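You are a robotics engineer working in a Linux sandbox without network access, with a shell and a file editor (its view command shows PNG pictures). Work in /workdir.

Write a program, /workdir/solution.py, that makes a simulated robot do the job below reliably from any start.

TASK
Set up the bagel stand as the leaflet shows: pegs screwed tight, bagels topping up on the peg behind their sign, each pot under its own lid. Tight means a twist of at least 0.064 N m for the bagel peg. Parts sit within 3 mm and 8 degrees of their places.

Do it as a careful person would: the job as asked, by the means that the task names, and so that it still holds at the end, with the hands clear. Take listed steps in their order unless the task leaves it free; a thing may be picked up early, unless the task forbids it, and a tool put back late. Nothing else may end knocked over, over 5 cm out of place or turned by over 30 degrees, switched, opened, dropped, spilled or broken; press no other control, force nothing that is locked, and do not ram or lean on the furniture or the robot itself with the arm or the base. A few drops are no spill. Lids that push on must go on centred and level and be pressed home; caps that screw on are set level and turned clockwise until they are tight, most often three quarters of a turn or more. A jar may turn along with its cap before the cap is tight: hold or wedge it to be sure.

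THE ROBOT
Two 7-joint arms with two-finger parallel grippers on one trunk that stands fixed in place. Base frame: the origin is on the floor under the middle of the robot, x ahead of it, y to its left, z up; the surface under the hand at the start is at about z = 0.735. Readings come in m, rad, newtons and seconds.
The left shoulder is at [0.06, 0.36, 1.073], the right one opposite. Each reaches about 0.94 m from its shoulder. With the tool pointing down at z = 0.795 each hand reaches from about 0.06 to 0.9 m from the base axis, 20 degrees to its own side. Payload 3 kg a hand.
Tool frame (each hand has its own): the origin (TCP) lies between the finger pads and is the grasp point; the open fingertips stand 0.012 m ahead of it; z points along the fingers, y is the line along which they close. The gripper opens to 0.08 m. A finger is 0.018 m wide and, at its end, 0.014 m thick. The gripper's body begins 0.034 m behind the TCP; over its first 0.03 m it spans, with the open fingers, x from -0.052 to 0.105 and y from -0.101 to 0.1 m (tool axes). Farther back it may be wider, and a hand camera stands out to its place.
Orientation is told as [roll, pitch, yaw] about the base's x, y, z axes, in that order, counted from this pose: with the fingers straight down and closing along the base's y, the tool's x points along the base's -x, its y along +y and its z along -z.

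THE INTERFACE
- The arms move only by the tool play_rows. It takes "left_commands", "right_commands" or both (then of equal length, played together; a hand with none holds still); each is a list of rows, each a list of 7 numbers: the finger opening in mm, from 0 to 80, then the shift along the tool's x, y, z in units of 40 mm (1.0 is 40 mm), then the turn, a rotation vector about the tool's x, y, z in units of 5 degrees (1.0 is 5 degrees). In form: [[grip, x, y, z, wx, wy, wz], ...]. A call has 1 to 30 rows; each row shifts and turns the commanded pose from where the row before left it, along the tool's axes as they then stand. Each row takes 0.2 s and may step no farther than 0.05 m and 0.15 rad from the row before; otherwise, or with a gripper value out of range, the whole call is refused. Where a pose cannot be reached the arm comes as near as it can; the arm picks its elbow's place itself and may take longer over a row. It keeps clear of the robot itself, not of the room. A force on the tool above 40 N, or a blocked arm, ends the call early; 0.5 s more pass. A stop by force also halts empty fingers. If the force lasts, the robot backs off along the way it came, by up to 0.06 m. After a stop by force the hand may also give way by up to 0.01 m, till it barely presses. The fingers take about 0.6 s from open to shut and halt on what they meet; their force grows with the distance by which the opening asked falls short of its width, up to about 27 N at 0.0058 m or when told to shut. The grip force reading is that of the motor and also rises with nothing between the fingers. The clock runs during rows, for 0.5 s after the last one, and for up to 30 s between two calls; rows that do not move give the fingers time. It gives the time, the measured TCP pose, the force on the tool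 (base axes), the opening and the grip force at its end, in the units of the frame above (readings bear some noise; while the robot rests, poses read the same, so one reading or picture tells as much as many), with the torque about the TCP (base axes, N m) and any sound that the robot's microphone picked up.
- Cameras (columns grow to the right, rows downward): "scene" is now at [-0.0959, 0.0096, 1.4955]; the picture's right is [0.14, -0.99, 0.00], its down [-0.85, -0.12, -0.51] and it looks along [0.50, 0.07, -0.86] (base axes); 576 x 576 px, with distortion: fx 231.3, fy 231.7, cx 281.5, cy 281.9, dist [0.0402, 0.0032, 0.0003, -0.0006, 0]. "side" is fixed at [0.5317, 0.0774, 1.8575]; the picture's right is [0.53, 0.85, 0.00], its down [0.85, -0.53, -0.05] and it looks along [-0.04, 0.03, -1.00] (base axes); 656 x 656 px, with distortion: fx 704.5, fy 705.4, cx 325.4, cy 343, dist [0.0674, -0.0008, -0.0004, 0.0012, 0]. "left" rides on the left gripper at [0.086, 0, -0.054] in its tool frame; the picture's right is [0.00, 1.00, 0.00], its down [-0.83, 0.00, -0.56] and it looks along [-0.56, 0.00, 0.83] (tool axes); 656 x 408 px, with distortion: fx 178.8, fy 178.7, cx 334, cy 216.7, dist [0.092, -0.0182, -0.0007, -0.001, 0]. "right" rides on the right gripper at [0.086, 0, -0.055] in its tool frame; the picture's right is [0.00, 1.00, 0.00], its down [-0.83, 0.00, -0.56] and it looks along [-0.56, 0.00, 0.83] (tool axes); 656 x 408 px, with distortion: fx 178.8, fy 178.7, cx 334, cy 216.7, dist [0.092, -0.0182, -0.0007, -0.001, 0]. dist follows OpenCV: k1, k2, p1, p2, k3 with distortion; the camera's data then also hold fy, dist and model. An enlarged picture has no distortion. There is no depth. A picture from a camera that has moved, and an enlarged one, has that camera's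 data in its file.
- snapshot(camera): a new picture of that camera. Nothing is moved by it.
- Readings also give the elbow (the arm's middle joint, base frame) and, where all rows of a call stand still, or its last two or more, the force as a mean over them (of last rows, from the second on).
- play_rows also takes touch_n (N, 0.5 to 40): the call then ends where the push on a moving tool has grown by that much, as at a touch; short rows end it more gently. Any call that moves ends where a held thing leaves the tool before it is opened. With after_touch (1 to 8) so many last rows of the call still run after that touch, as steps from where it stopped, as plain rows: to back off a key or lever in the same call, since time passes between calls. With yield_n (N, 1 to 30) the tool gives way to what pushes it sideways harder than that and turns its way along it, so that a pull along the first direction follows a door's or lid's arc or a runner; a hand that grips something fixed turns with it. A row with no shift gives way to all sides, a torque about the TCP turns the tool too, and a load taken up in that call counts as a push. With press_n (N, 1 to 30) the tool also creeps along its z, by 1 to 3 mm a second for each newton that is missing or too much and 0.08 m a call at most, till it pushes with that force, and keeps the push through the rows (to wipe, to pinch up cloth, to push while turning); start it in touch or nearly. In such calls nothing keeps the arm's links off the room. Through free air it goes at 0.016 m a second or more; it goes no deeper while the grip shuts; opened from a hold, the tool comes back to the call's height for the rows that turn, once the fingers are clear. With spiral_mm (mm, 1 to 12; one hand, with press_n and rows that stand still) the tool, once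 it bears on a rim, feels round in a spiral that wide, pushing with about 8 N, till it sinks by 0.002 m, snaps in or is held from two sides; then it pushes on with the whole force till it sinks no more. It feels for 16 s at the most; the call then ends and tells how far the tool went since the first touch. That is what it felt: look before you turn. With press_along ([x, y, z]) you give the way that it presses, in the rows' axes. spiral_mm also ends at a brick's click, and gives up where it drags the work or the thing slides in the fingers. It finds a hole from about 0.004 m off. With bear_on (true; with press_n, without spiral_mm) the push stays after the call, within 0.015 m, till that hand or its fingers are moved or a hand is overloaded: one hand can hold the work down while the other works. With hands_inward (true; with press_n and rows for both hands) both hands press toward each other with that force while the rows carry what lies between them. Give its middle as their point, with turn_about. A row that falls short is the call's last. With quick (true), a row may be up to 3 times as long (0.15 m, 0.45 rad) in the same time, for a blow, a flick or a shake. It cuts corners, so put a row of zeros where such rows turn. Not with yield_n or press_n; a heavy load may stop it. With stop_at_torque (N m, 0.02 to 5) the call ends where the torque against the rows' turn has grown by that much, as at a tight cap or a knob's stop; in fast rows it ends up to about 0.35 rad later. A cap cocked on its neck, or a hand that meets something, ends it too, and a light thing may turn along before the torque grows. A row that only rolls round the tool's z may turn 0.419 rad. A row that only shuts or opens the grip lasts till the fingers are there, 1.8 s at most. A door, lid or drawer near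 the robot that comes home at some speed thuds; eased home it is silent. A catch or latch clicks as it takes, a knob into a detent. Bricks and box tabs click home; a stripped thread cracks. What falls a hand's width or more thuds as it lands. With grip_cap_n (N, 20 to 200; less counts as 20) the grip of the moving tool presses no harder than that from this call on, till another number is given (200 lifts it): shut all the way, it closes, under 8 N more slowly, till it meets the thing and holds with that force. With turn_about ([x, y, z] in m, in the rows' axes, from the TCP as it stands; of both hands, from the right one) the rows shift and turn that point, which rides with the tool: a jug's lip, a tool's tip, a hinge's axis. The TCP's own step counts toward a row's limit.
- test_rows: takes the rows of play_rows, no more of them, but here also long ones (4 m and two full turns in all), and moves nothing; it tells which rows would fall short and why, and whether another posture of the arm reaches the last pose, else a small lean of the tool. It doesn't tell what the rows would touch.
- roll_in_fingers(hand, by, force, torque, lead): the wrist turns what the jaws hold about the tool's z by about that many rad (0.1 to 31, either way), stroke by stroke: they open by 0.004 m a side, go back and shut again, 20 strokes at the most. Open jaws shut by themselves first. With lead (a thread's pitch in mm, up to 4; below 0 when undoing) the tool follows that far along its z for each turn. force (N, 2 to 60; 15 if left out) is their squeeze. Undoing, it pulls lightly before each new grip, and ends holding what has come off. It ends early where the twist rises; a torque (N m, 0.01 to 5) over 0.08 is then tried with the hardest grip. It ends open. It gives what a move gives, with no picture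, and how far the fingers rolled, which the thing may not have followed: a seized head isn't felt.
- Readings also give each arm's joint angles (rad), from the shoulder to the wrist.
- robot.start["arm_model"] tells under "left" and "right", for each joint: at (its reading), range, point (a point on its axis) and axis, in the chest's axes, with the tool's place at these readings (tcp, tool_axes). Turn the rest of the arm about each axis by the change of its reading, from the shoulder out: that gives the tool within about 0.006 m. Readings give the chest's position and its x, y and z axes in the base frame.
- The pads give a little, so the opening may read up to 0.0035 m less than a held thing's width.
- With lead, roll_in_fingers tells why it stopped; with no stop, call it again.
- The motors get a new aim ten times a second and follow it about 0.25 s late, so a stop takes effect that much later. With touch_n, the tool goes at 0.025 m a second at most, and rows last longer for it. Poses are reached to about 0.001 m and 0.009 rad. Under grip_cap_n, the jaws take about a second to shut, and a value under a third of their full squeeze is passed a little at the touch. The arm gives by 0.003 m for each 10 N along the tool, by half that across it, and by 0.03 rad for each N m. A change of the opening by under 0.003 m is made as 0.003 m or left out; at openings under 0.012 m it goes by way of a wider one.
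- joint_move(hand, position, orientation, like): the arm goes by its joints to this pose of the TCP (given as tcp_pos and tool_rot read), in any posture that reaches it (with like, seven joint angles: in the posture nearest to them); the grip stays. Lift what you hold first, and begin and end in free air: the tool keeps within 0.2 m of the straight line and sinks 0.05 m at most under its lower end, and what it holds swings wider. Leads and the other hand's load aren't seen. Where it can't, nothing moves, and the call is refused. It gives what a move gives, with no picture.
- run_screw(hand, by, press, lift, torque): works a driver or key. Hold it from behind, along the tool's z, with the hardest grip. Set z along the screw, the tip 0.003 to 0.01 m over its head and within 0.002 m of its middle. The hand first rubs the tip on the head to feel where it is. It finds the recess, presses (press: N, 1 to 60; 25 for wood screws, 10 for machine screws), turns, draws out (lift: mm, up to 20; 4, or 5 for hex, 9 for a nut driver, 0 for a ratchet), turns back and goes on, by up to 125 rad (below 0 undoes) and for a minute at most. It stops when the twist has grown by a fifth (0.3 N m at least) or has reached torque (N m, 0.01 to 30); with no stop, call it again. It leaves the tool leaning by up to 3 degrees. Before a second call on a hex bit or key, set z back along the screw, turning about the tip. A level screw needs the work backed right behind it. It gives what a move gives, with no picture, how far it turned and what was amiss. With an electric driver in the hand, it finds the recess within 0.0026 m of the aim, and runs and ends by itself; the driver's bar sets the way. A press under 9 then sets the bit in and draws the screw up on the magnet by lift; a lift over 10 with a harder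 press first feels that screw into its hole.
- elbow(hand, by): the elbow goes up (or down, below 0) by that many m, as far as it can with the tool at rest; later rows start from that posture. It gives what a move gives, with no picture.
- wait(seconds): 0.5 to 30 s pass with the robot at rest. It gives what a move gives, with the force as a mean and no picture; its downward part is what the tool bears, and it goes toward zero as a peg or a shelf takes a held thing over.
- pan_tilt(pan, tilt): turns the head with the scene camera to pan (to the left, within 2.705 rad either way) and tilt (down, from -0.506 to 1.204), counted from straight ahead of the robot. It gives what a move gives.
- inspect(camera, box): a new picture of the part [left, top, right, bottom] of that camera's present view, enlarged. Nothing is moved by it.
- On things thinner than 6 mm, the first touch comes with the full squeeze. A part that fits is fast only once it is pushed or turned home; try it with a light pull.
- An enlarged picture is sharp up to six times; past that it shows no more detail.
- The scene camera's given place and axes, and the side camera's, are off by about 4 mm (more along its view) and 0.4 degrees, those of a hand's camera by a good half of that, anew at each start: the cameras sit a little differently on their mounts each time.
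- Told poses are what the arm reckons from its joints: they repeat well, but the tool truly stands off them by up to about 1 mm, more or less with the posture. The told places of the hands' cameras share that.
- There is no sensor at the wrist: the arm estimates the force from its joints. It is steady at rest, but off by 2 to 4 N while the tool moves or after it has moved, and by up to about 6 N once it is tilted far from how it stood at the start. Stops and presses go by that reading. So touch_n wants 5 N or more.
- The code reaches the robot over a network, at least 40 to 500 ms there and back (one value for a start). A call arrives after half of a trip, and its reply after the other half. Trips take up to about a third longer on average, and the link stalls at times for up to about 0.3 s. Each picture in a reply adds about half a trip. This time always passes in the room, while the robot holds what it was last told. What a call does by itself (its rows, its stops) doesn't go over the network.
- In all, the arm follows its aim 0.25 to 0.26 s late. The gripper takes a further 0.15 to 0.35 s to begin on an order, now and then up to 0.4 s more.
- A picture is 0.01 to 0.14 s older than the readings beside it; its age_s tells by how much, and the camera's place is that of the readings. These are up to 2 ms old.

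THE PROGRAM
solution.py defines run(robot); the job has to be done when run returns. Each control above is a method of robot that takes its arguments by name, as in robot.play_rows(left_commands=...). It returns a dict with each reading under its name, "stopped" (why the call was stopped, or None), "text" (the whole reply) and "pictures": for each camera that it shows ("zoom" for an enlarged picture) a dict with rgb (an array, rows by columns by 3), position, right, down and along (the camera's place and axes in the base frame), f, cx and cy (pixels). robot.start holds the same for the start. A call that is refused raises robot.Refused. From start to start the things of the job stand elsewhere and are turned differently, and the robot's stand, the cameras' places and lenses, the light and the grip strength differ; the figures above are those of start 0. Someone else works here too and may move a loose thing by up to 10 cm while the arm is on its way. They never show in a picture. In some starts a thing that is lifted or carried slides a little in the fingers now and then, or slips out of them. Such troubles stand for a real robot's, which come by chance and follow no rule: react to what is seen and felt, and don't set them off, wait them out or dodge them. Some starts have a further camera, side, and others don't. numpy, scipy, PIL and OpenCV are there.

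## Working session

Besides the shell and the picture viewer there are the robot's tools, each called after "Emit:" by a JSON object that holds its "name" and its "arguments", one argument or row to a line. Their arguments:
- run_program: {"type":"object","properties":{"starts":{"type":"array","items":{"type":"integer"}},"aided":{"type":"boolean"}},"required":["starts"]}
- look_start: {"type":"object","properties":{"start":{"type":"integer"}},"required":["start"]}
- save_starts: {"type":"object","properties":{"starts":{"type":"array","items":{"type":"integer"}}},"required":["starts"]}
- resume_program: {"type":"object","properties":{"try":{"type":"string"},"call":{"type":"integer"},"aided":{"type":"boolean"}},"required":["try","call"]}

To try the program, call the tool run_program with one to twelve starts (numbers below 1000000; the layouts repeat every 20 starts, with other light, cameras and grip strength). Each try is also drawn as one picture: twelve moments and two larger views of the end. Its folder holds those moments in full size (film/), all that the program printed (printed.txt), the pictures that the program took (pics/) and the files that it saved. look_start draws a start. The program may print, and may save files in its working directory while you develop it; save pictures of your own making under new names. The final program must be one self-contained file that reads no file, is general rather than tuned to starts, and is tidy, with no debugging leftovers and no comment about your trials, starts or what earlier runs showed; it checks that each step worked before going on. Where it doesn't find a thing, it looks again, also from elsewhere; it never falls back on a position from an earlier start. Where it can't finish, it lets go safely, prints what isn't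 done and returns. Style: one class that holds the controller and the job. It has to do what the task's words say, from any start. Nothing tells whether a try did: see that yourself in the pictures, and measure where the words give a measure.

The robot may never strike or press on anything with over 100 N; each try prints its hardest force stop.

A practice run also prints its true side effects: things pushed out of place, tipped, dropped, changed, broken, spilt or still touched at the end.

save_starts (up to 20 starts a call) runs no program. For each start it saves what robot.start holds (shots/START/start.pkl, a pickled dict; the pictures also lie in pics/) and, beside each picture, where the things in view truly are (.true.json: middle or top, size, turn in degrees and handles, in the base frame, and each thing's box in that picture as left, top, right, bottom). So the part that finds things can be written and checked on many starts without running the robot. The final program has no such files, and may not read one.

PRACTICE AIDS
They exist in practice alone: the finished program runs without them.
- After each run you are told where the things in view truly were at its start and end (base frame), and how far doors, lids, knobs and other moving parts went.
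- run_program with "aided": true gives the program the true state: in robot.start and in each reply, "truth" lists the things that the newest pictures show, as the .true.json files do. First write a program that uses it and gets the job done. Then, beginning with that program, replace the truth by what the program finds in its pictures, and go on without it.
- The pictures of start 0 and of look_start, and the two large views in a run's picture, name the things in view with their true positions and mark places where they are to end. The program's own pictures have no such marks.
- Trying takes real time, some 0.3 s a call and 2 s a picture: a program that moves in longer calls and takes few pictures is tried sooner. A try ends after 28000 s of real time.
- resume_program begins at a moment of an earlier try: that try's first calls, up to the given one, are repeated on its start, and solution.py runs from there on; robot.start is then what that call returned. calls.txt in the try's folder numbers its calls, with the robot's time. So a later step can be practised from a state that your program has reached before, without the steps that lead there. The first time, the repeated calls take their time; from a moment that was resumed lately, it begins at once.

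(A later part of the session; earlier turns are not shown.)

Emit:
{"name": "run_program", "arguments": {
  "starts": [168,169,170,171,172,173,174,175,176,177,178,179],
  "aided": false
}}

```text
start 168: the program ran to its end; ended at 1425 s after 689 calls; force stops 0; side effects: none; picture: runs/032_start168/film.png
truly, at the start (base frame, m): bagel board middle [0.431, 0.135, 0.751], turned -108.0 degrees; sesame bagel middle [0.451, 0.464, 0.752], turned -86.0 degrees; sesame bagel middle [0.357, 0.546, 0.752], turned -16.0 degrees; sesame bagel middle [0.545, 0.383, 0.752], turned 54.0 degrees; sesame sign middle [0.474, -0.228, 0.752], turned -93.0 degrees; poppy bagel middle [0.532, 0.558, 0.752], turned -61.0 degrees; poppy bagel middle [0.363, 0.458, 0.752], turned 9.0 degrees; poppy bagel middle [0.457, 0.376, 0.752], turned 79.0 degrees; poppy sign middle [0.602, -0.193, 0.752], turned -13.0 degrees; onion bagel middle [0.369, 0.37, 0.752], turned -36.0 degrees; onion bagel middle [0.444, 0.552, 0.752], turned 34.0 degrees; onion bagel middle [0.538, 0.471, 0.752], turned 104.0 degrees; onion sign middle [0.5, -0.091, 0.752], turned 35.0 degrees; blue spread pot middle [0.411, -0.2, 0.752], turned -85.0 degrees; blue pot lid middle [0.308, -0.122, 0.748], turned -92.0 degrees; green spread pot middle [0.392, -0.104, 0.752], turned -85.0 degrees
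truly, at the end (base frame, m): bagel board middle [0.431, 0.134, 0.751], turned -109.0 degrees; sesame bagel middle [0.515, 0.211, 0.822], turned -120.0 degrees; sesame bagel middle [0.516, 0.211, 0.802], turned -64.0 degrees; sesame bagel middle [0.515, 0.211, 0.782], turned 94.0 degrees; sesame sign middle [0.458, 0.231, 0.77], turned 71.0 degrees; poppy bagel middle [0.483, 0.116, 0.782], turned -140.0 degrees; poppy bagel middle [0.483, 0.117, 0.822], turned -39.0 degrees; poppy bagel middle [0.484, 0.116, 0.802], turned -41.0 degrees; poppy sign middle [0.426, 0.136, 0.77], turned 71.0 degrees; onion bagel middle [0.452, 0.022, 0.822], turned -84.0 degrees; onion bagel middle [0.452, 0.021, 0.782], turned -46.0 degrees; onion bagel middle [0.451, 0.022, 0.802], turned 56.0 degrees; onion sign middle [0.394, 0.042, 0.77], turned -109.0 degrees; blue spread pot middle [0.39, 0.202, 0.77], turned -42.0 degrees; blue pot lid middle [0.391, 0.202, 0.794], turned -80.0 degrees; green spread pot middle [0.359, 0.107, 0.77], turned -74.0 degrees
sesame bagel: the left hand was stopped: stopped in row 9 (left hand): the held thing left the tool; the commanded pose is now the measured one
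sesame bagel: it does not sit in its place
poppy bagel: it slipped out of the fingers
onion sign: it slid in the fingers
onion sign: it slid in the fingers
the bagel stand is set up

start 169: the program ran to its end; ended at 1020 s after 585 calls; force stops 0; side effects: none; picture: runs/032_start169/film.png
truly, at the start (base frame, m): bagel board middle [0.442, 0.248, 0.751], turned 169.0 degrees; sesame bagel middle [0.425, 0.541, 0.752], turned -82.0 degrees; sesame bagel middle [0.326, 0.616, 0.752], turned -12.0 degrees; sesame bagel middle [0.524, 0.465, 0.752], turned 58.0 degrees; sesame sign middle [0.495, -0.07, 0.752], turned 5.0 degrees; poppy bagel middle [0.5, 0.64, 0.752], turned -57.0 degrees; poppy bagel middle [0.338, 0.529, 0.752], turned 13.0 degrees; poppy bagel middle [0.437, 0.453, 0.752], turned 83.0 degrees; poppy sign middle [0.413, -0.209, 0.752], turned -144.0 degrees; onion bagel middle [0.35, 0.442, 0.752], turned -32.0 degrees; onion bagel middle [0.413, 0.628, 0.752], turned 38.0 degrees; onion bagel middle [0.512, 0.553, 0.752], turned 108.0 degrees; onion sign middle [0.469, -0.016, 0.752], turned -102.0 degrees; blue spread pot middle [0.401, -0.139, 0.752], turned -76.0 degrees; blue pot lid middle [0.411, -0.015, 0.748], turned -69.0 degrees; green spread pot middle [0.505, 0.066, 0.752], turned 28.0 degrees
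truly, at the end (base frame, m): bagel board middle [0.443, 0.248, 0.751], turned 169.0 degrees; sesame bagel middle [0.532, 0.175, 0.802], turned -123.0 degrees; sesame bagel middle [0.531, 0.174, 0.822], turned -83.0 degrees; sesame bagel middle [0.53, 0.174, 0.782], turned 33.0 degrees; sesame sign middle [0.543, 0.234, 0.77], turned -11.0 degrees; poppy bagel middle [0.433, 0.193, 0.782], turned 157.0 degrees; poppy bagel middle [0.432, 0.193, 0.822], turned -43.0 degrees; poppy bagel middle [0.433, 0.193, 0.802], turned 12.0 degrees; poppy sign middle [0.444, 0.253, 0.77], turned -11.0 degrees; onion bagel middle [0.335, 0.212, 0.822], turned -73.0 degrees; onion bagel middle [0.335, 0.212, 0.802], turned -63.0 degrees; onion bagel middle [0.334, 0.212, 0.782], turned 22.0 degrees; onion sign middle [0.346, 0.272, 0.77], turned -11.0 degrees; blue spread pot middle [0.504, 0.297, 0.77], turned -27.0 degrees; blue pot lid middle [0.505, 0.297, 0.794], turned -35.0 degrees; green spread pot middle [0.405, 0.316, 0.77], turned 48.0 degrees
the bagel stand is set up

start 170: the program ran to its end; ended at 1241 s after 778 calls; force stops 0; side effects: none; picture: runs/032_start170/film.png
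truly, at the start (base frame, m): bagel board middle [0.664, 0.143, 0.751], turned 173.0 degrees; sesame bagel middle [0.671, 0.469, 0.752], turned -100.0 degrees; sesame bagel middle [0.599, 0.57, 0.752], turned -30.0 degrees; sesame bagel middle [0.743, 0.367, 0.752], turned 40.0 degrees; sesame sign middle [0.745, -0.185, 0.752], turned 144.0 degrees; poppy bagel middle [0.773, 0.541, 0.752], turned -75.0 degrees; poppy bagel middle [0.585, 0.483, 0.752], turned -5.0 degrees; poppy bagel middle [0.657, 0.382, 0.752], turned 65.0 degrees; poppy sign middle [0.818, -0.16, 0.752], turned -116.0 degrees; onion bagel middle [0.57, 0.397, 0.752], turned -50.0 degrees; onion bagel middle [0.686, 0.556, 0.752], turned 20.0 degrees; onion bagel middle [0.758, 0.454, 0.752], turned 90.0 degrees; onion sign middle [0.699, -0.1, 0.752], turned 35.0 degrees; blue spread pot middle [0.601, -0.22, 0.752], turned -83.0 degrees; blue pot lid middle [0.564, -0.063, 0.748], turned 50.0 degrees; green spread pot middle [0.667, -0.032, 0.752], turned -112.0 degrees
truly, at the end (base frame, m): bagel board middle [0.663, 0.143, 0.751], turned 173.0 degrees; sesame bagel middle [0.756, 0.076, 0.802], turned 27.0 degrees; sesame bagel middle [0.755, 0.075, 0.822], turned -78.0 degrees; sesame bagel middle [0.756, 0.076, 0.782], turned 168.0 degrees; sesame sign middle [0.763, 0.135, 0.77], turned 173.0 degrees; poppy bagel middle [0.655, 0.089, 0.802], turned 8.0 degrees; poppy bagel middle [0.657, 0.088, 0.822], turned -42.0 degrees; poppy bagel middle [0.656, 0.088, 0.782], turned -62.0 degrees; poppy sign middle [0.663, 0.148, 0.77], turned 172.0 degrees; onion bagel middle [0.556, 0.102, 0.782], turned -118.0 degrees; onion bagel middle [0.558, 0.101, 0.822], turned -32.0 degrees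; onion bagel middle [0.556, 0.101, 0.802], turned 52.0 degrees; onion sign middle [0.564, 0.161, 0.77], turned -7.0 degrees; blue spread pot middle [0.721, 0.196, 0.77], turned -61.0 degrees; blue pot lid middle [0.721, 0.196, 0.794], turned 72.0 degrees; green spread pot middle [0.621, 0.209, 0.77], turned -89.0 degrees
beech peg: the right hand was stopped: stopped in row 6 (right hand): the held thing left the tool; the commanded pose is now the measured one
sesame bagel: it slipped out of the fingers
sesame bagel: the left hand was stopped: stopped in row 8 (left hand): the held thing left the tool; the commanded pose is now the measured one
the bagel stand is set up

start 171: the program ran to its end; ended at 1331 s after 674 calls; force stops 0; side effects: none; picture: runs/032_start171/film.png
truly, at the start (base frame, m): bagel board middle [0.7, 0.239, 0.751], turned 81.0 degrees; sesame bagel middle [0.626, 0.594, 0.752], turned -106.0 degrees; sesame bagel middle [0.566, 0.703, 0.752], turned -36.0 degrees; sesame bagel middle [0.685, 0.485, 0.752], turned 34.0 degrees; sesame sign middle [0.692, -0.054, 0.752], turned -65.0 degrees; poppy bagel middle [0.735, 0.654, 0.752], turned -81.0 degrees; poppy bagel middle [0.541, 0.619, 0.752], turned -11.0 degrees; poppy bagel middle [0.601, 0.51, 0.752], turned 59.0 degrees; poppy sign middle [0.687, -0.145, 0.752], turned -110.0 degrees; onion bagel middle [0.517, 0.535, 0.752], turned -56.0 degrees; onion bagel middle [0.651, 0.679, 0.752], turned 14.0 degrees; onion bagel middle [0.71, 0.569, 0.752], turned 84.0 degrees; onion sign middle [0.704, 0.026, 0.752], turned -105.0 degrees; blue spread pot middle [0.593, -0.085, 0.752], turned -76.0 degrees; blue pot lid middle [0.61, -0.001, 0.748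], turned 64.0 degrees; green spread pot middle [0.519, 0.13, 0.752], turned 75.0 degrees
truly, at the end (base frame, m): bagel board middle [0.699, 0.239, 0.751], turned 81.0 degrees; sesame bagel middle [0.63, 0.147, 0.782], turned -130.0 degrees; sesame bagel middle [0.631, 0.149, 0.822], turned -105.0 degrees; sesame bagel middle [0.63, 0.149, 0.802], turned -110.0 degrees; sesame sign middle [0.69, 0.139, 0.77], turned 81.0 degrees; poppy bagel middle [0.646, 0.248, 0.802], turned -149.0 degrees; poppy bagel middle [0.647, 0.247, 0.822], turned -65.0 degrees; poppy bagel middle [0.645, 0.247, 0.782], turned 21.0 degrees; poppy sign middle [0.705, 0.238, 0.77], turned 81.0 degrees; onion bagel middle [0.66, 0.347, 0.782], turned -78.0 degrees; onion bagel middle [0.661, 0.347, 0.822], turned -23.0 degrees; onion bagel middle [0.661, 0.347, 0.802], turned 59.0 degrees; onion sign middle [0.719, 0.337, 0.77], turned -98.0 degrees; blue spread pot middle [0.752, 0.181, 0.77], turned -39.0 degrees; blue pot lid middle [0.753, 0.18, 0.794], turned 86.0 degrees; green spread pot middle [0.767, 0.28, 0.77], turned 54.0 degrees
the bagel stand is set up

start 172: the program ran to its end; ended at 1176 s after 587 calls; force stops 0; side effects: none; picture: runs/032_start172/film.png
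truly, at the start (base frame, m): bagel board middle [0.575, 0.225, 0.751], turned -177.0 degrees; sesame bagel middle [0.533, 0.517, 0.752], turned -81.0 degrees; sesame bagel middle [0.433, 0.591, 0.752], turned -11.0 degrees; sesame bagel middle [0.634, 0.443, 0.752], turned 59.0 degrees; sesame sign middle [0.551, -0.085, 0.752], turned -91.0 degrees; poppy bagel middle [0.607, 0.617, 0.752], turned -56.0 degrees; poppy bagel middle [0.446, 0.504, 0.752], turned 14.0 degrees; poppy bagel middle [0.547, 0.43, 0.752], turned 84.0 degrees; poppy sign middle [0.459, -0.249, 0.752], turned -80.0 degrees; onion bagel middle [0.46, 0.417, 0.752], turned -31.0 degrees; onion bagel middle [0.52, 0.604, 0.752], turned 39.0 degrees; onion bagel middle [0.62, 0.53, 0.752], turned 109.0 degrees; onion sign middle [0.554, 0.027, 0.752], turned -131.0 degrees; blue spread pot middle [0.516, -0.161, 0.752], turned -70.0 degrees; blue pot lid middle [0.462, -0.087, 0.748], turned -88.0 degrees; green spread pot middle [0.49, -0.012, 0.752], turned -92.0 degrees
truly, at the end (base frame, m): bagel board middle [0.574, 0.224, 0.751], turned -178.0 degrees; sesame bagel middle [0.677, 0.173, 0.802], turned -108.0 degrees; sesame bagel middle [0.678, 0.173, 0.822], turned -39.0 degrees; sesame bagel middle [0.677, 0.173, 0.782], turned 46.0 degrees; sesame sign middle [0.675, 0.233, 0.77], turned -178.0 degrees; poppy bagel middle [0.577, 0.168, 0.802], turned -173.0 degrees; poppy bagel middle [0.576, 0.17, 0.822], turned -13.0 degrees; poppy bagel middle [0.577, 0.168, 0.782], turned 41.0 degrees; poppy sign middle [0.574, 0.229, 0.77], turned 2.0 degrees; onion bagel middle [0.477, 0.164, 0.822], turned -59.0 degrees; onion bagel middle [0.477, 0.164, 0.802], turned -33.0 degrees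; onion bagel middle [0.478, 0.165, 0.782], turned 52.0 degrees; onion sign middle [0.475, 0.225, 0.77], turned -177.0 degrees; blue spread pot middle [0.623, 0.285, 0.77], turned -23.0 degrees; blue pot lid middle [0.623, 0.285, 0.794], turned -39.0 degrees; green spread pot middle [0.522, 0.281, 0.77], turned -60.0 degrees
the bagel stand is set up

start 173: the program ran to its end; ended at 1211 s after 665 calls; force stops 0; side effects: none; picture: runs/032_start173/film.png
truly, at the start (base frame, m): bagel board middle [0.599, 0.226, 0.751], turned 170.0 degrees; sesame bagel middle [0.612, 0.532, 0.752], turned -88.0 degrees; sesame bagel middle [0.521, 0.617, 0.752], turned -18.0 degrees; sesame bagel middle [0.703, 0.447, 0.752], turned 52.0 degrees; sesame sign middle [0.732, 0.045, 0.752], turned -81.0 degrees; poppy bagel middle [0.697, 0.622, 0.752], turned -63.0 degrees; poppy bagel middle [0.524, 0.529, 0.752], turned 7.0 degrees; poppy bagel middle [0.615, 0.444, 0.752], turned 77.0 degrees; poppy sign middle [0.704, -0.175, 0.752], turned -135.0 degrees; onion bagel middle [0.527, 0.441, 0.752], turned -38.0 degrees; onion bagel middle [0.609, 0.62, 0.752], turned 32.0 degrees; onion bagel middle [0.7, 0.534, 0.752], turned 102.0 degrees; onion sign middle [0.632, 0.024, 0.752], turned -96.0 degrees; blue spread pot middle [0.544, -0.051, 0.752], turned -97.0 degrees; blue pot lid middle [0.46, 0.036, 0.748], turned -66.0 degrees; green spread pot middle [0.58, 0.027, 0.752], turned -81.0 degrees
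truly, at the end (base frame, m): bagel board middle [0.595, 0.225, 0.751], turned 169.0 degrees; sesame bagel middle [0.683, 0.154, 0.782], turned -116.0 degrees; sesame bagel middle [0.682, 0.152, 0.822], turned -58.0 degrees; sesame bagel middle [0.681, 0.153, 0.802], turned 2.0 degrees; sesame sign middle [0.693, 0.211, 0.77], turned 169.0 degrees; poppy bagel middle [0.583, 0.171, 0.802], turned -119.0 degrees; poppy bagel middle [0.584, 0.173, 0.822], turned -34.0 degrees; poppy bagel middle [0.585, 0.172, 0.782], turned 21.0 degrees; poppy sign middle [0.595, 0.231, 0.77], turned 169.0 degrees; onion bagel middle [0.485, 0.192, 0.802], turned -108.0 degrees; onion bagel middle [0.486, 0.191, 0.782], turned -40.0 degrees; onion bagel middle [0.486, 0.191, 0.822], turned 63.0 degrees; onion sign middle [0.497, 0.25, 0.77], turned 169.0 degrees; blue spread pot middle [0.655, 0.275, 0.77], turned -63.0 degrees; blue pot lid middle [0.656, 0.274, 0.794], turned -32.0 degrees; green spread pot middle [0.557, 0.294, 0.77], turned -63.0 degrees
the bagel stand is set up

start 174: the program ran to its end; ended at 1113 s after 690 calls; force stops 0; side effects: none; picture: runs/032_start174/film.png
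truly, at the start (base frame, m): bagel board middle [0.476, 0.163, 0.751], turned 169.0 degrees; sesame bagel middle [0.476, 0.497, 0.752], turned -113.0 degrees; sesame bagel middle [0.429, 0.612, 0.752], turned -43.0 degrees; sesame bagel middle [0.523, 0.381, 0.752], turned 27.0 degrees; sesame sign middle [0.512, -0.07, 0.752], turned -85.0 degrees; poppy bagel middle [0.591, 0.544, 0.752], turned -88.0 degrees; poppy bagel middle [0.395, 0.531, 0.752], turned -18.0 degrees; poppy bagel middle [0.442, 0.416, 0.752], turned 52.0 degrees; poppy sign middle [0.506, -0.19, 0.752], turned -86.0 degrees; onion bagel middle [0.36, 0.45, 0.752], turned -63.0 degrees; onion bagel middle [0.51, 0.578, 0.752], turned 7.0 degrees; onion bagel middle [0.557, 0.463, 0.752], turned 77.0 degrees; onion sign middle [0.413, 0.013, 0.752], turned -1.0 degrees; blue spread pot middle [0.428, -0.123, 0.752], turned -108.0 degrees; blue pot lid middle [0.313, -0.028, 0.748], turned 16.0 degrees; green spread pot middle [0.415, -0.034, 0.752], turned -97.0 degrees
truly, at the end (base frame, m): bagel board middle [0.476, 0.161, 0.751], turned 170.0 degrees; sesame bagel middle [0.565, 0.089, 0.822], turned -153.0 degrees; sesame bagel middle [0.564, 0.088, 0.802], turned -98.0 degrees; sesame bagel middle [0.564, 0.088, 0.782], turned 17.0 degrees; sesame sign middle [0.575, 0.148, 0.77], turned 170.0 degrees; poppy bagel middle [0.465, 0.106, 0.782], turned 142.0 degrees; poppy bagel middle [0.467, 0.106, 0.802], turned 137.0 degrees; poppy bagel middle [0.465, 0.106, 0.822], turned 12.0 degrees; poppy sign middle [0.477, 0.167, 0.77], turned -10.0 degrees; onion bagel middle [0.367, 0.125, 0.822], turned -119.0 degrees; onion bagel middle [0.368, 0.124, 0.782], turned -130.0 degrees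; onion bagel middle [0.367, 0.125, 0.802], turned -9.0 degrees; onion sign middle [0.378, 0.184, 0.77], turned 170.0 degrees; blue spread pot middle [0.537, 0.211, 0.77], turned -72.0 degrees; blue pot lid middle [0.536, 0.21, 0.794], turned 50.0 degrees; green spread pot middle [0.438, 0.228, 0.77], turned -61.0 degrees
onion bagel: it slid in the fingers
blue pot: it slipped out of the fingers
the bagel stand is set up

start 175: the program ran to its end; ended at 958 s after 556 calls; force stops 0; side effects: none; picture: runs/032_start175/film.png
truly, at the start (base frame, m): bagel board middle [0.554, 0.146, 0.751], turned -153.0 degrees; sesame bagel middle [0.575, 0.51, 0.752], turned -104.0 degrees; sesame bagel middle [0.512, 0.616, 0.752], turned -34.0 degrees; sesame bagel middle [0.639, 0.403, 0.752], turned 36.0 degrees; sesame sign middle [0.593, -0.147, 0.752], turned -76.0 degrees; poppy bagel middle [0.682, 0.573, 0.752], turned -79.0 degrees; poppy bagel middle [0.49, 0.531, 0.752], turned -9.0 degrees; poppy bagel middle [0.554, 0.424, 0.752], turned 61.0 degrees; poppy sign middle [0.572, -0.258, 0.752], turned -73.0 degrees; onion bagel middle [0.468, 0.446, 0.752], turned -54.0 degrees; onion bagel middle [0.597, 0.595, 0.752], turned 16.0 degrees; onion bagel middle [0.661, 0.488, 0.752], turned 86.0 degrees; onion sign middle [0.581, -0.053, 0.752], turned 83.0 degrees; blue spread pot middle [0.523, -0.161, 0.752], turned -90.0 degrees; blue pot lid middle [0.413, -0.056, 0.748], turned -9.0 degrees; green spread pot middle [0.523, -0.078, 0.752], turned -136.0 degrees
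truly, at the end (base frame, m): bagel board middle [0.552, 0.145, 0.751], turned -154.0 degrees; sesame bagel middle [0.666, 0.14, 0.802], turned -94.0 degrees; sesame bagel middle [0.666, 0.14, 0.822], turned -99.0 degrees; sesame bagel middle [0.665, 0.139, 0.782], turned 122.0 degrees; sesame sign middle [0.64, 0.193, 0.77], turned 27.0 degrees; poppy bagel middle [0.577, 0.095, 0.802], turned -142.0 degrees; poppy bagel middle [0.577, 0.095, 0.822], turned -58.0 degrees; poppy bagel middle [0.576, 0.095, 0.782], turned -33.0 degrees; poppy sign middle [0.55, 0.15, 0.77], turned -154.0 degrees; onion bagel middle [0.486, 0.051, 0.782], turned -87.0 degrees; onion bagel middle [0.487, 0.051, 0.822], turned -33.0 degrees; onion bagel middle [0.486, 0.051, 0.802], turned 52.0 degrees; onion sign middle [0.46, 0.105, 0.77], turned -154.0 degrees; blue spread pot middle [0.571, 0.22, 0.77], turned -62.0 degrees; blue pot lid middle [0.571, 0.22, 0.794], turned 33.0 degrees; green spread pot middle [0.481, 0.176, 0.77], turned -109.0 degrees
the bagel stand is set up

start 176: the program ran to its end; ended at 1210 s after 704 calls; force stops 0; side effects: none; picture: runs/032_start176/film.png
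truly, at the start (base frame, m): bagel board middle [0.604, 0.208, 0.751], turned -67.0 degrees; sesame bagel middle [0.643, 0.566, 0.752], turned -97.0 degrees; sesame bagel middle [0.567, 0.664, 0.752], turned -27.0 degrees; sesame bagel middle [0.72, 0.467, 0.752], turned 43.0 degrees; sesame sign middle [0.691, -0.098, 0.752], turned -111.0 degrees; poppy bagel middle [0.741, 0.642, 0.752], turned -72.0 degrees; poppy bagel middle [0.556, 0.576, 0.752], turned -2.0 degrees; poppy bagel middle [0.632, 0.478, 0.752], turned 68.0 degrees; poppy sign middle [0.599, -0.194, 0.752], turned -78.0 degrees; onion bagel middle [0.545, 0.489, 0.752], turned -47.0 degrees; onion bagel middle [0.654, 0.653, 0.752], turned 23.0 degrees; onion bagel middle [0.731, 0.555, 0.752], turned 93.0 degrees; onion sign middle [0.633, -0.034, 0.752], turned -104.0 degrees; blue spread pot middle [0.569, -0.1, 0.752], turned -126.0 degrees; blue pot lid middle [0.479, -0.019, 0.748], turned -85.0 degrees; green spread pot middle [0.564, -0.016, 0.752], turned -108.0 degrees
truly, at the end (base frame, m): bagel board middle [0.603, 0.209, 0.751], turned -67.0 degrees; sesame bagel middle [0.615, 0.322, 0.822], turned -120.0 degrees; sesame bagel middle [0.616, 0.322, 0.802], turned -94.0 degrees; sesame bagel middle [0.617, 0.321, 0.782], turned 146.0 degrees; sesame sign middle [0.559, 0.299, 0.77], turned -67.0 degrees; poppy bagel middle [0.654, 0.23, 0.822], turned -108.0 degrees; poppy bagel middle [0.654, 0.23, 0.802], turned -159.0 degrees; poppy bagel middle [0.654, 0.23, 0.782], turned 61.0 degrees; poppy sign middle [0.598, 0.207, 0.77], turned -67.0 degrees; onion bagel middle [0.693, 0.137, 0.782], turned -85.0 degrees; onion bagel middle [0.694, 0.137, 0.802], turned -179.0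 degrees; onion bagel middle [0.694, 0.138, 0.822], turned 55.0 degrees; onion sign middle [0.638, 0.115, 0.77], turned 113.0 degrees; blue spread pot middle [0.529, 0.233, 0.77], turned -102.0 degrees; blue pot lid middle [0.53, 0.233, 0.794], turned -82.0 degrees; green spread pot middle [0.568, 0.14, 0.77], turned -102.0 degrees
beech peg: it slid in the fingers
onion bagel: it slipped out of the fingers
the bagel stand is set up

start 177: the program ran to its end; ended at 1381 s after 682 calls; force stops 0; side effects: none; picture: runs/032_start177/film.png
truly, at the start (base frame, m): bagel board middle [0.558, 0.276, 0.751], turned 6.0 degrees; sesame bagel middle [0.557, 0.571, 0.752], turned -95.0 degrees; sesame bagel middle [0.477, 0.666, 0.752], turned -25.0 degrees; sesame bagel middle [0.637, 0.476, 0.752], turned 45.0 degrees; sesame sign middle [0.699, 0.011, 0.752], turned 65.0 degrees; poppy bagel middle [0.652, 0.651, 0.752], turned -70.0 degrees; poppy bagel middle [0.469, 0.578, 0.752], turned 0.0 degrees; poppy bagel middle [0.55, 0.483, 0.752], turned 70.0 degrees; poppy sign middle [0.668, -0.165, 0.752], turned 39.0 degrees; onion bagel middle [0.462, 0.49, 0.752], turned -45.0 degrees; onion bagel middle [0.565, 0.658, 0.752], turned 25.0 degrees; onion bagel middle [0.645, 0.563, 0.752], turned 95.0 degrees; onion sign middle [0.583, -0.06, 0.752], turned -97.0 degrees; blue spread pot middle [0.512, -0.129, 0.752], turned -90.0 degrees; blue pot lid middle [0.489, -0.04, 0.748], turned -109.0 degrees; green spread pot middle [0.519, 0.065, 0.752], turned -120.0 degrees
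truly, at the end (base frame, m): bagel board middle [0.558, 0.276, 0.751], turned 6.0 degrees; sesame bagel middle [0.453, 0.322, 0.802], turned -148.0 degrees; sesame bagel middle [0.453, 0.321, 0.782], turned -169.0 degrees; sesame bagel middle [0.453, 0.32, 0.822], turned 36.0 degrees; sesame sign middle [0.46, 0.261, 0.77], turned 5.0 degrees; poppy bagel middle [0.552, 0.33, 0.782], turned -109.0 degrees; poppy bagel middle [0.554, 0.33, 0.802], turned -54.0 degrees; poppy bagel middle [0.551, 0.33, 0.822], turned 44.0 degrees; poppy sign middle [0.559, 0.271, 0.77], turned 6.0 degrees; onion bagel middle [0.653, 0.34, 0.822], turned -70.0 degrees; onion bagel middle [0.652, 0.34, 0.802], turned -9.0 degrees; onion bagel middle [0.653, 0.341, 0.782], turned 71.0 degrees; onion sign middle [0.658, 0.281, 0.77], turned -175.0 degrees; blue spread pot middle [0.514, 0.212, 0.77], turned -51.0 degrees; blue pot lid middle [0.514, 0.212, 0.794], turned -89.0 degrees; green spread pot middle [0.614, 0.222, 0.77], turned -99.0 degrees
poppy bagel: the left hand was stopped: stopped in row 1 (left hand): the held thing left the tool; the commanded pose is now the measured one
poppy sign: the right hand was stopped: stopped in row 12 (right hand): the held thing left the tool; the commanded pose is now the measured one
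the bagel stand is set up

start 178: the program ran to its end; ended at 1167 s after 626 calls; force stops 0; side effects: none; picture: runs/032_start178/film.png
truly, at the start (base frame, m): bagel board middle [0.602, 0.105, 0.751], turned -10.0 degrees; sesame bagel middle [0.551, 0.428, 0.752], turned -93.0 degrees; sesame bagel middle [0.467, 0.52, 0.752], turned -23.0 degrees; sesame bagel middle [0.635, 0.336, 0.752], turned 47.0 degrees; sesame sign middle [0.611, -0.209, 0.752], turned -111.0 degrees; poppy bagel middle [0.643, 0.512, 0.752], turned -68.0 degrees; poppy bagel middle [0.463, 0.432, 0.752], turned 2.0 degrees; poppy bagel middle [0.547, 0.34, 0.752], turned 72.0 degrees; poppy sign middle [0.606, -0.292, 0.752], turned 170.0 degrees; onion bagel middle [0.459, 0.344, 0.752], turned -43.0 degrees; onion bagel middle [0.555, 0.516, 0.752], turned 27.0 degrees; onion bagel middle [0.639, 0.424, 0.752], turned 97.0 degrees; onion sign middle [0.633, -0.12, 0.752], turned -87.0 degrees; blue spread pot middle [0.554, -0.193, 0.752], turned -88.0 degrees; blue pot lid middle [0.495, -0.103, 0.748], turned 26.0 degrees; green spread pot middle [0.576, -0.077, 0.752], turned -111.0 degrees
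truly, at the end (base frame, m): bagel board middle [0.603, 0.105, 0.751], turned -10.0 degrees; sesame bagel middle [0.515, 0.177, 0.802], turned -161.0 degrees; sesame bagel middle [0.515, 0.178, 0.822], turned -48.0 degrees; sesame bagel middle [0.515, 0.177, 0.782], turned -22.0 degrees; sesame sign middle [0.504, 0.118, 0.77], turned 170.0 degrees; poppy bagel middle [0.613, 0.158, 0.782], turned -122.0 degrees; poppy bagel middle [0.613, 0.159, 0.822], turned -23.0 degrees; poppy bagel middle [0.612, 0.159, 0.802], turned 63.0 degrees; poppy sign middle [0.602, 0.1, 0.77], turned 170.0 degrees; onion bagel middle [0.712, 0.141, 0.822], turned -54.0 degrees; onion bagel middle [0.712, 0.142, 0.802], turned -42.0 degrees; onion bagel middle [0.711, 0.14, 0.782], turned 55.0 degrees; onion sign middle [0.701, 0.082, 0.77], turned -10.0 degrees; blue spread pot middle [0.544, 0.056, 0.77], turned -68.0 degrees; blue pot lid middle [0.544, 0.056, 0.794], turned 30.0 degrees; green spread pot middle [0.642, 0.038, 0.77], turned -107.0 degrees
the bagel stand is set up

start 179: the program ran to its end; ended at 1328 s after 704 calls; force stops 0; side effects: none; picture: runs/032_start179/film.png
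truly, at the start (base frame, m): bagel board middle [0.434, 0.237, 0.751], turned 157.0 degrees; sesame bagel middle [0.402, 0.601, 0.752], turned -91.0 degrees; sesame bagel middle [0.316, 0.691, 0.752], turned -21.0 degrees; sesame bagel middle [0.488, 0.511, 0.752], turned 49.0 degrees; sesame sign middle [0.581, -0.028, 0.752], turned -67.0 degrees; poppy bagel middle [0.492, 0.687, 0.752], turned -66.0 degrees; poppy bagel middle [0.314, 0.603, 0.752], turned 4.0 degrees; poppy bagel middle [0.4, 0.513, 0.752], turned 74.0 degrees; poppy sign middle [0.404, -0.159, 0.752], turned -24.0 degrees; onion bagel middle [0.312, 0.515, 0.752], turned -41.0 degrees; onion bagel middle [0.404, 0.689, 0.752], turned 29.0 degrees; onion bagel middle [0.49, 0.599, 0.752], turned 99.0 degrees; onion sign middle [0.475, 0.019, 0.752], turned -101.0 degrees; blue spread pot middle [0.398, -0.046, 0.752], turned -88.0 degrees; blue pot lid middle [0.328, 0.018, 0.748], turned -81.0 degrees; green spread pot middle [0.413, 0.025, 0.752], turned -83.0 degrees
truly, at the end (base frame, m): bagel board middle [0.433, 0.237, 0.751], turned 157.0 degrees; sesame bagel middle [0.503, 0.147, 0.822], turned -159.0 degrees; sesame bagel middle [0.502, 0.148, 0.802], turned -107.0 degrees; sesame bagel middle [0.503, 0.146, 0.782], turned 11.0 degrees; sesame sign middle [0.527, 0.202, 0.77], turned -24.0 degrees; poppy bagel middle [0.411, 0.186, 0.782], turned -134.0 degrees; poppy bagel middle [0.411, 0.186, 0.802], turned -159.0 degrees; poppy bagel middle [0.41, 0.186, 0.822], turned 20.0 degrees; poppy sign middle [0.435, 0.242, 0.77], turned -23.0 degrees; onion bagel middle [0.321, 0.226, 0.822], turned -139.0 degrees; onion bagel middle [0.32, 0.225, 0.802], turned -144.0 degrees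; onion bagel middle [0.32, 0.226, 0.782], turned 2.0 degrees; onion sign middle [0.344, 0.281, 0.77], turned -23.0 degrees; blue spread pot middle [0.503, 0.271, 0.77], turned -68.0 degrees; blue pot lid middle [0.504, 0.271, 0.794], turned -44.0 degrees; green spread pot middle [0.411, 0.311, 0.77], turned -47.0 degrees
sesame bagel: it slipped out of the fingers
onion bagel: the left hand was stopped: stopped in row 10 (left hand): the held thing left the tool; the commanded pose is now the measured one
onion bagel: it slipped out of the fingers
the bagel stand is set up
```

```bash
cd /workdir; cat > dev/m32.py <<'E'
import numpy as np
# board x y yaw | 3 sesame, sign+yaw | 3 poppy, sign+yaw | 3 onion, sign+yaw | blue pot, blue lid, green pot (mm)
D = {
168:"431 134 -109 515 211 516 211 515 211 458 231 71 483 116 483 117 484 116 426 136 71 452 22 452 21 451 22 394 42 -109 390 202 391 202 359 107",
169:"443 248 169 532 175 531 174 530 174 543 234 -11 433 193 432 193 433 193 444 253 -11 335 212 335 212 334 212 346 272 -11 504 297 505 297 405 316",
170:"663 143 173 756 76 755 75 756 76 763 135 173 655 89 657 88 656 88 663 148 172 556 102 558 101 556 101 564 161 -7 721 196 721 196 621 209",
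171:"699 239 81 630 147 631 149 630 149 690 139 81 646 248 647 247 645 247 705 238 81 660 347 661 347 661 347 719 337 -98 752 181 753 180 767 280",
172:"574 224 -178 677 173 678 173 677 173 675 233 -178 577 168 576 170 577 168 574 229 2 477 164 477 164 478 165 475 225 -177 623 285 623 285 522 281",
173:"595 225 169 683 154 682 152 681 153 693 211 169 583 171 584 173 585 172 595 231 169 485 192 486 191 486 191 497 250 169 655 275 656 274 557 294",
174:"476 161 170 565 89 564 88 564 88 575 148 170 465 106 467 106 465 106 477 167 -10 367 125 368 124 367 125 378 184 170 537 211 536 210 438 228",
175:"552 145 -154 666 140 666 140 665 139 640 193 27 577 95 577 95 576 95 550 150 -154 486 51 487 51 486 51 460 105 -154 571 220 571 220 481 176",
176:"603 209 -67 615 322 616 322 617 321 559 299 -67 654 230 654 230 654 230 598 207 -67 693 137 694 137 694 138 638 115 113 529 233 530 233 568 140",
177:"558 276 6 453 322 453 321 453 320 460 261 5 552 330 554 330 551 330 559 271 6 653 340 652 340 653 341 658 281 -175 514 212 514 212 614 222",
178:"603 105 -10 515 177 515 178 515 177 504 118 170 613 158 613 159 612 159 602 100 170 712 141 712 142 711 140 701 82 -10 544 56 544 56 642 38",
179:"433 237 157 503 147 502 148 503 146 527 202 -24 411 186 411 186 410 186 435 242 -23 321 226 320 225 320 226 344 281 -23 503 271 504 271 411 311"}
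for s, t in D.items():
    v = list(map(float, t.split())); b, yaw = np.array(v[:2]), v[2]; v = v[3:]
    P, Q, K, sy = [], [], [], []
    for x in (-100, 0, 100):
        for i in range(3): P.append(v[:2]); Q.append((x, 55)); K.append("b"); v = v[2:]
        P.append(v[:2]); Q.append((x, -5)); K.append("s"); sy.append((v[2] - yaw + 90) % 180 - 90); v = v[3:]
    for q, k in (((-50, -60), "p"), ((-50, -60), "l"), ((50, -60), "p")): P.append(v[:2]); Q.append(q); K.append(k); v = v[2:]
    P, Q, K = np.array(P), np.array(Q, float), np.array(K)
    def off(a):
        c, n = np.cos(np.radians(a)), np.sin(np.radians(a)); return np.linalg.norm(b + Q @ np.array([[c, n], [-n, c]]) - P, axis=1)
    a = min(yaw + np.arange(-.5, .51, .05), key=lambda a: (off(a)[K != "b"] ** 2).sum()); o = off(a)
    print(s, " ".join("%s %.1f" % (n, o[K == k].max()) for k, n in (("b", "bagel"), ("s", "sign"), ("p", "pot"), ("l", "lid"))), "sign turn", max(map(abs, sy)))
E
python dev/m32.py; ls runs/032_start168/film | head -20
```

```text
168 bagel 1.7 sign 1.2 pot 1.3 lid 1.2 sign turn 0.0
169 bagel 1.5 sign 1.0 pot 0.7 lid 1.4 sign turn 0.0
170 bagel 1.4 sign 0.7 pot 0.6 lid 0.6 sign turn 1.0
171 bagel 2.4 sign 1.1 pot 1.3 lid 2.2 sign turn 1.0
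172 bagel 2.3 sign 1.4 pot 1.3 lid 1.2 sign turn 1.0
173 bagel 2.2 sign 1.5 pot 0.9 lid 0.5 sign turn 0.0
174 bagel 1.4 sign 1.1 pot 1.1 lid 0.9 sign turn 0.0
175 bagel 1.1 sign 0.7 pot 1.0 lid 0.9 sign turn 1.0
176 bagel 2.5 sign 1.0 pot 1.3 lid 2.0 sign turn 0.0
177 bagel 1.7 sign 1.0 pot 0.8 lid 0.7 sign turn 1.0
178 bagel 1.3 sign 0.6 pot 1.4 lid 1.4 sign turn 0.0
179 bagel 1.7 sign 0.8 pot 1.1 lid 1.6 sign turn 1.0
00_0s.png
01_33s.png
02_59s.png
03_87s.png
04_206s.png
05_325s.png
06_502s.png
07_621s.png
08_771s.png
09_950s.png
10_1175s.png
11_1425s.png
```

View /workdir/runs/032_start168/film.png

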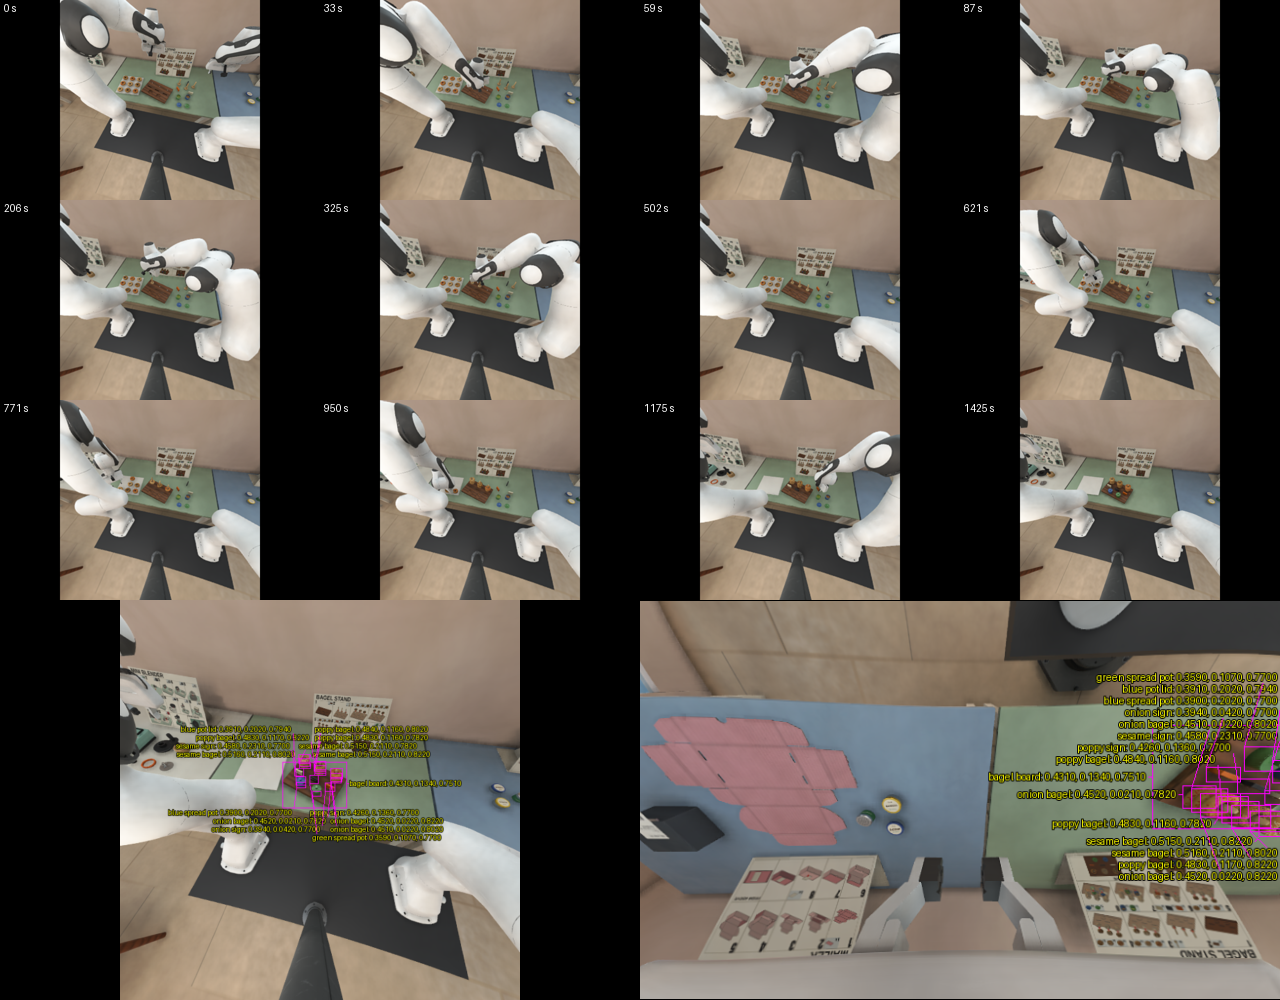

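```bash
cd /workdir; ls runs/032_start168/pics | tail -4; python - <<'E'
import glob, cv2, numpy as np, re
tiles=[]
for s in range(168,180):
    fs=sorted(glob.glob(f"runs/032_start{s}/pics/*zoom*.png")+glob.glob(f"runs/032_start{s}/pics/*zoom*.jpg"), key=lambda f:int(re.findall(r"/(\d+)_",f)[-1]))
    im=cv2.resize(cv2.imread(fs[-1]),(520,323)); cv2.putText(im,str(s),(6,22),0,0.8,(0,255,255),2); tiles.append(im)
cv2.imwrite("v/end32.png",np.vstack([np.hstack(tiles[i:i+3]) for i in range(0,12,3)]))
E
```

```text
724_zoom.json
724_zoom.png
730_zoom.json
730_zoom.png
```

View /workdir/v/end32.png

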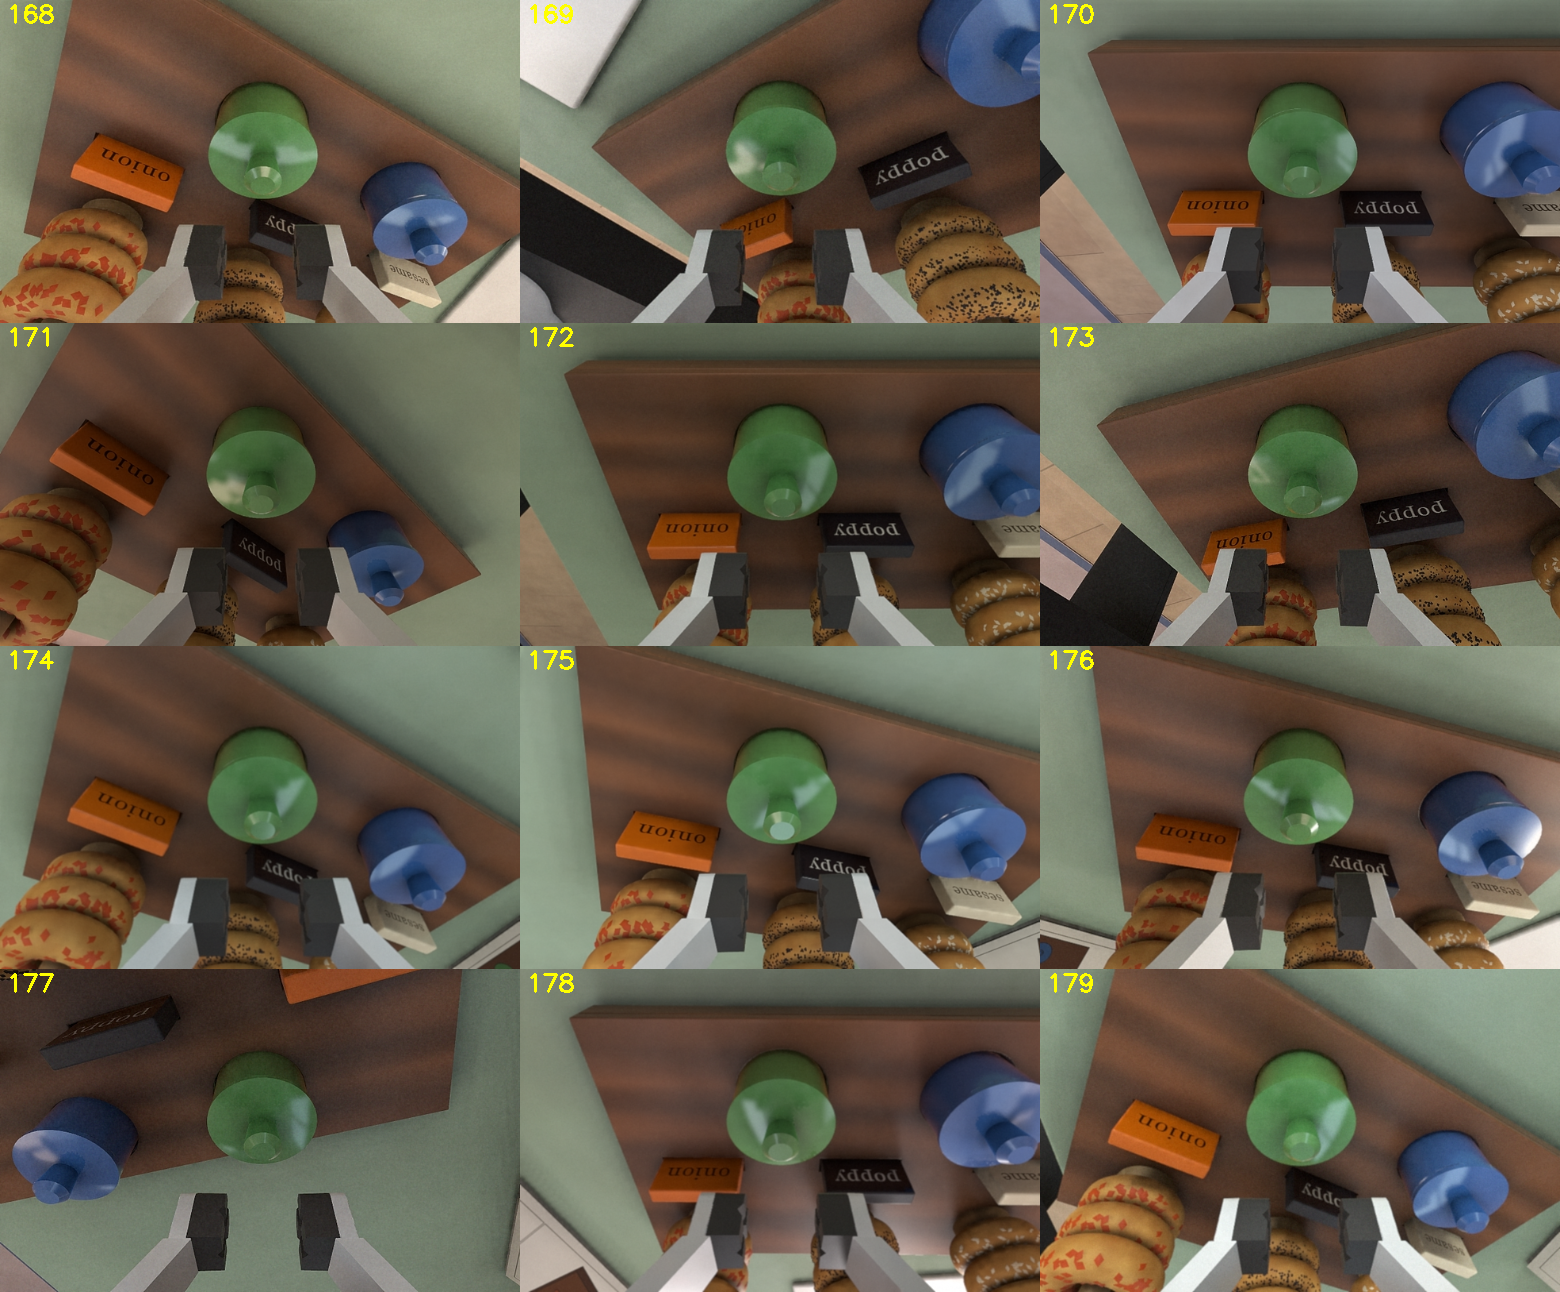

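```bash
cd /workdir; grep -n roll_in runs/032_start168/calls.txt | cut -c1-330 | head -8; sed -n 1,3p runs/032_start168/calls.txt | cut -c1-250
```

```text
48:48 139.4 s roll_in_fingers
49:49 183.1 s roll_in_fingers
50:50 195.8 s roll_in_fingers
78:78 287.0 s roll_in_fingers
79:79 325.1 s roll_in_fingers
80:80 337.3 s roll_in_fingers
106:106 427.5 s roll_in_fingers
107:107 471.9 s roll_in_fingers
1 1.4 s play_rows
2 6.0 s play_rows
3 7.4 s elbow
```

```bash
cd /workdir; cat runs/032_start168/pics/730_zoom.json | head -c 900; echo; ls runs/032_start168/pics/*.png | wc -l; tail -30 runs/032_start168/calls.txt | cut -c1-200
```

```text
{"position": [0.2742, 0.0886, 0.8988], "right": [-0.2009, 0.9796, -0.0012], "down": [0.8033, 0.1655, 0.5721], "along": [0.5607, 0.114, -0.8201], "f": 392.6, "cx": 335.9, "cy": 186.3, "age_s": 0.044}
159
660 1374.2 s play_rows
661 1376.4 s play_rows
662 1377.6 s play_rows
663 1378.1 s inspect
664 1379.7 s test_rows
665 1380.1 s test_rows
666 1383.6 s play_rows
667 1384.1 s inspect
668 1385.5 s test_rows
669 1386.0 s test_rows
670 1387.5 s play_rows
671 1388.0 s inspect
672 1390.1 s play_rows
673 1391.6 s play_rows
674 1393.2 s play_rows
675 1394.5 s play_rows
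676 1395.0 s inspect
677 1400.3 s play_rows
678 1400.8 s inspect
679 1402.9 s play_rows
680 1403.4 s inspect
681 1405.5 s play_rows
682 1408.0 s play_rows
683 1410.7 s play_rows
684 1413.2 s play_rows
685 1414.3 s play_rows
686 1414.8 s inspect
687 1421.2 s play_rows
688 1422.9 s play_rows
689 1424.9 s elbow
```

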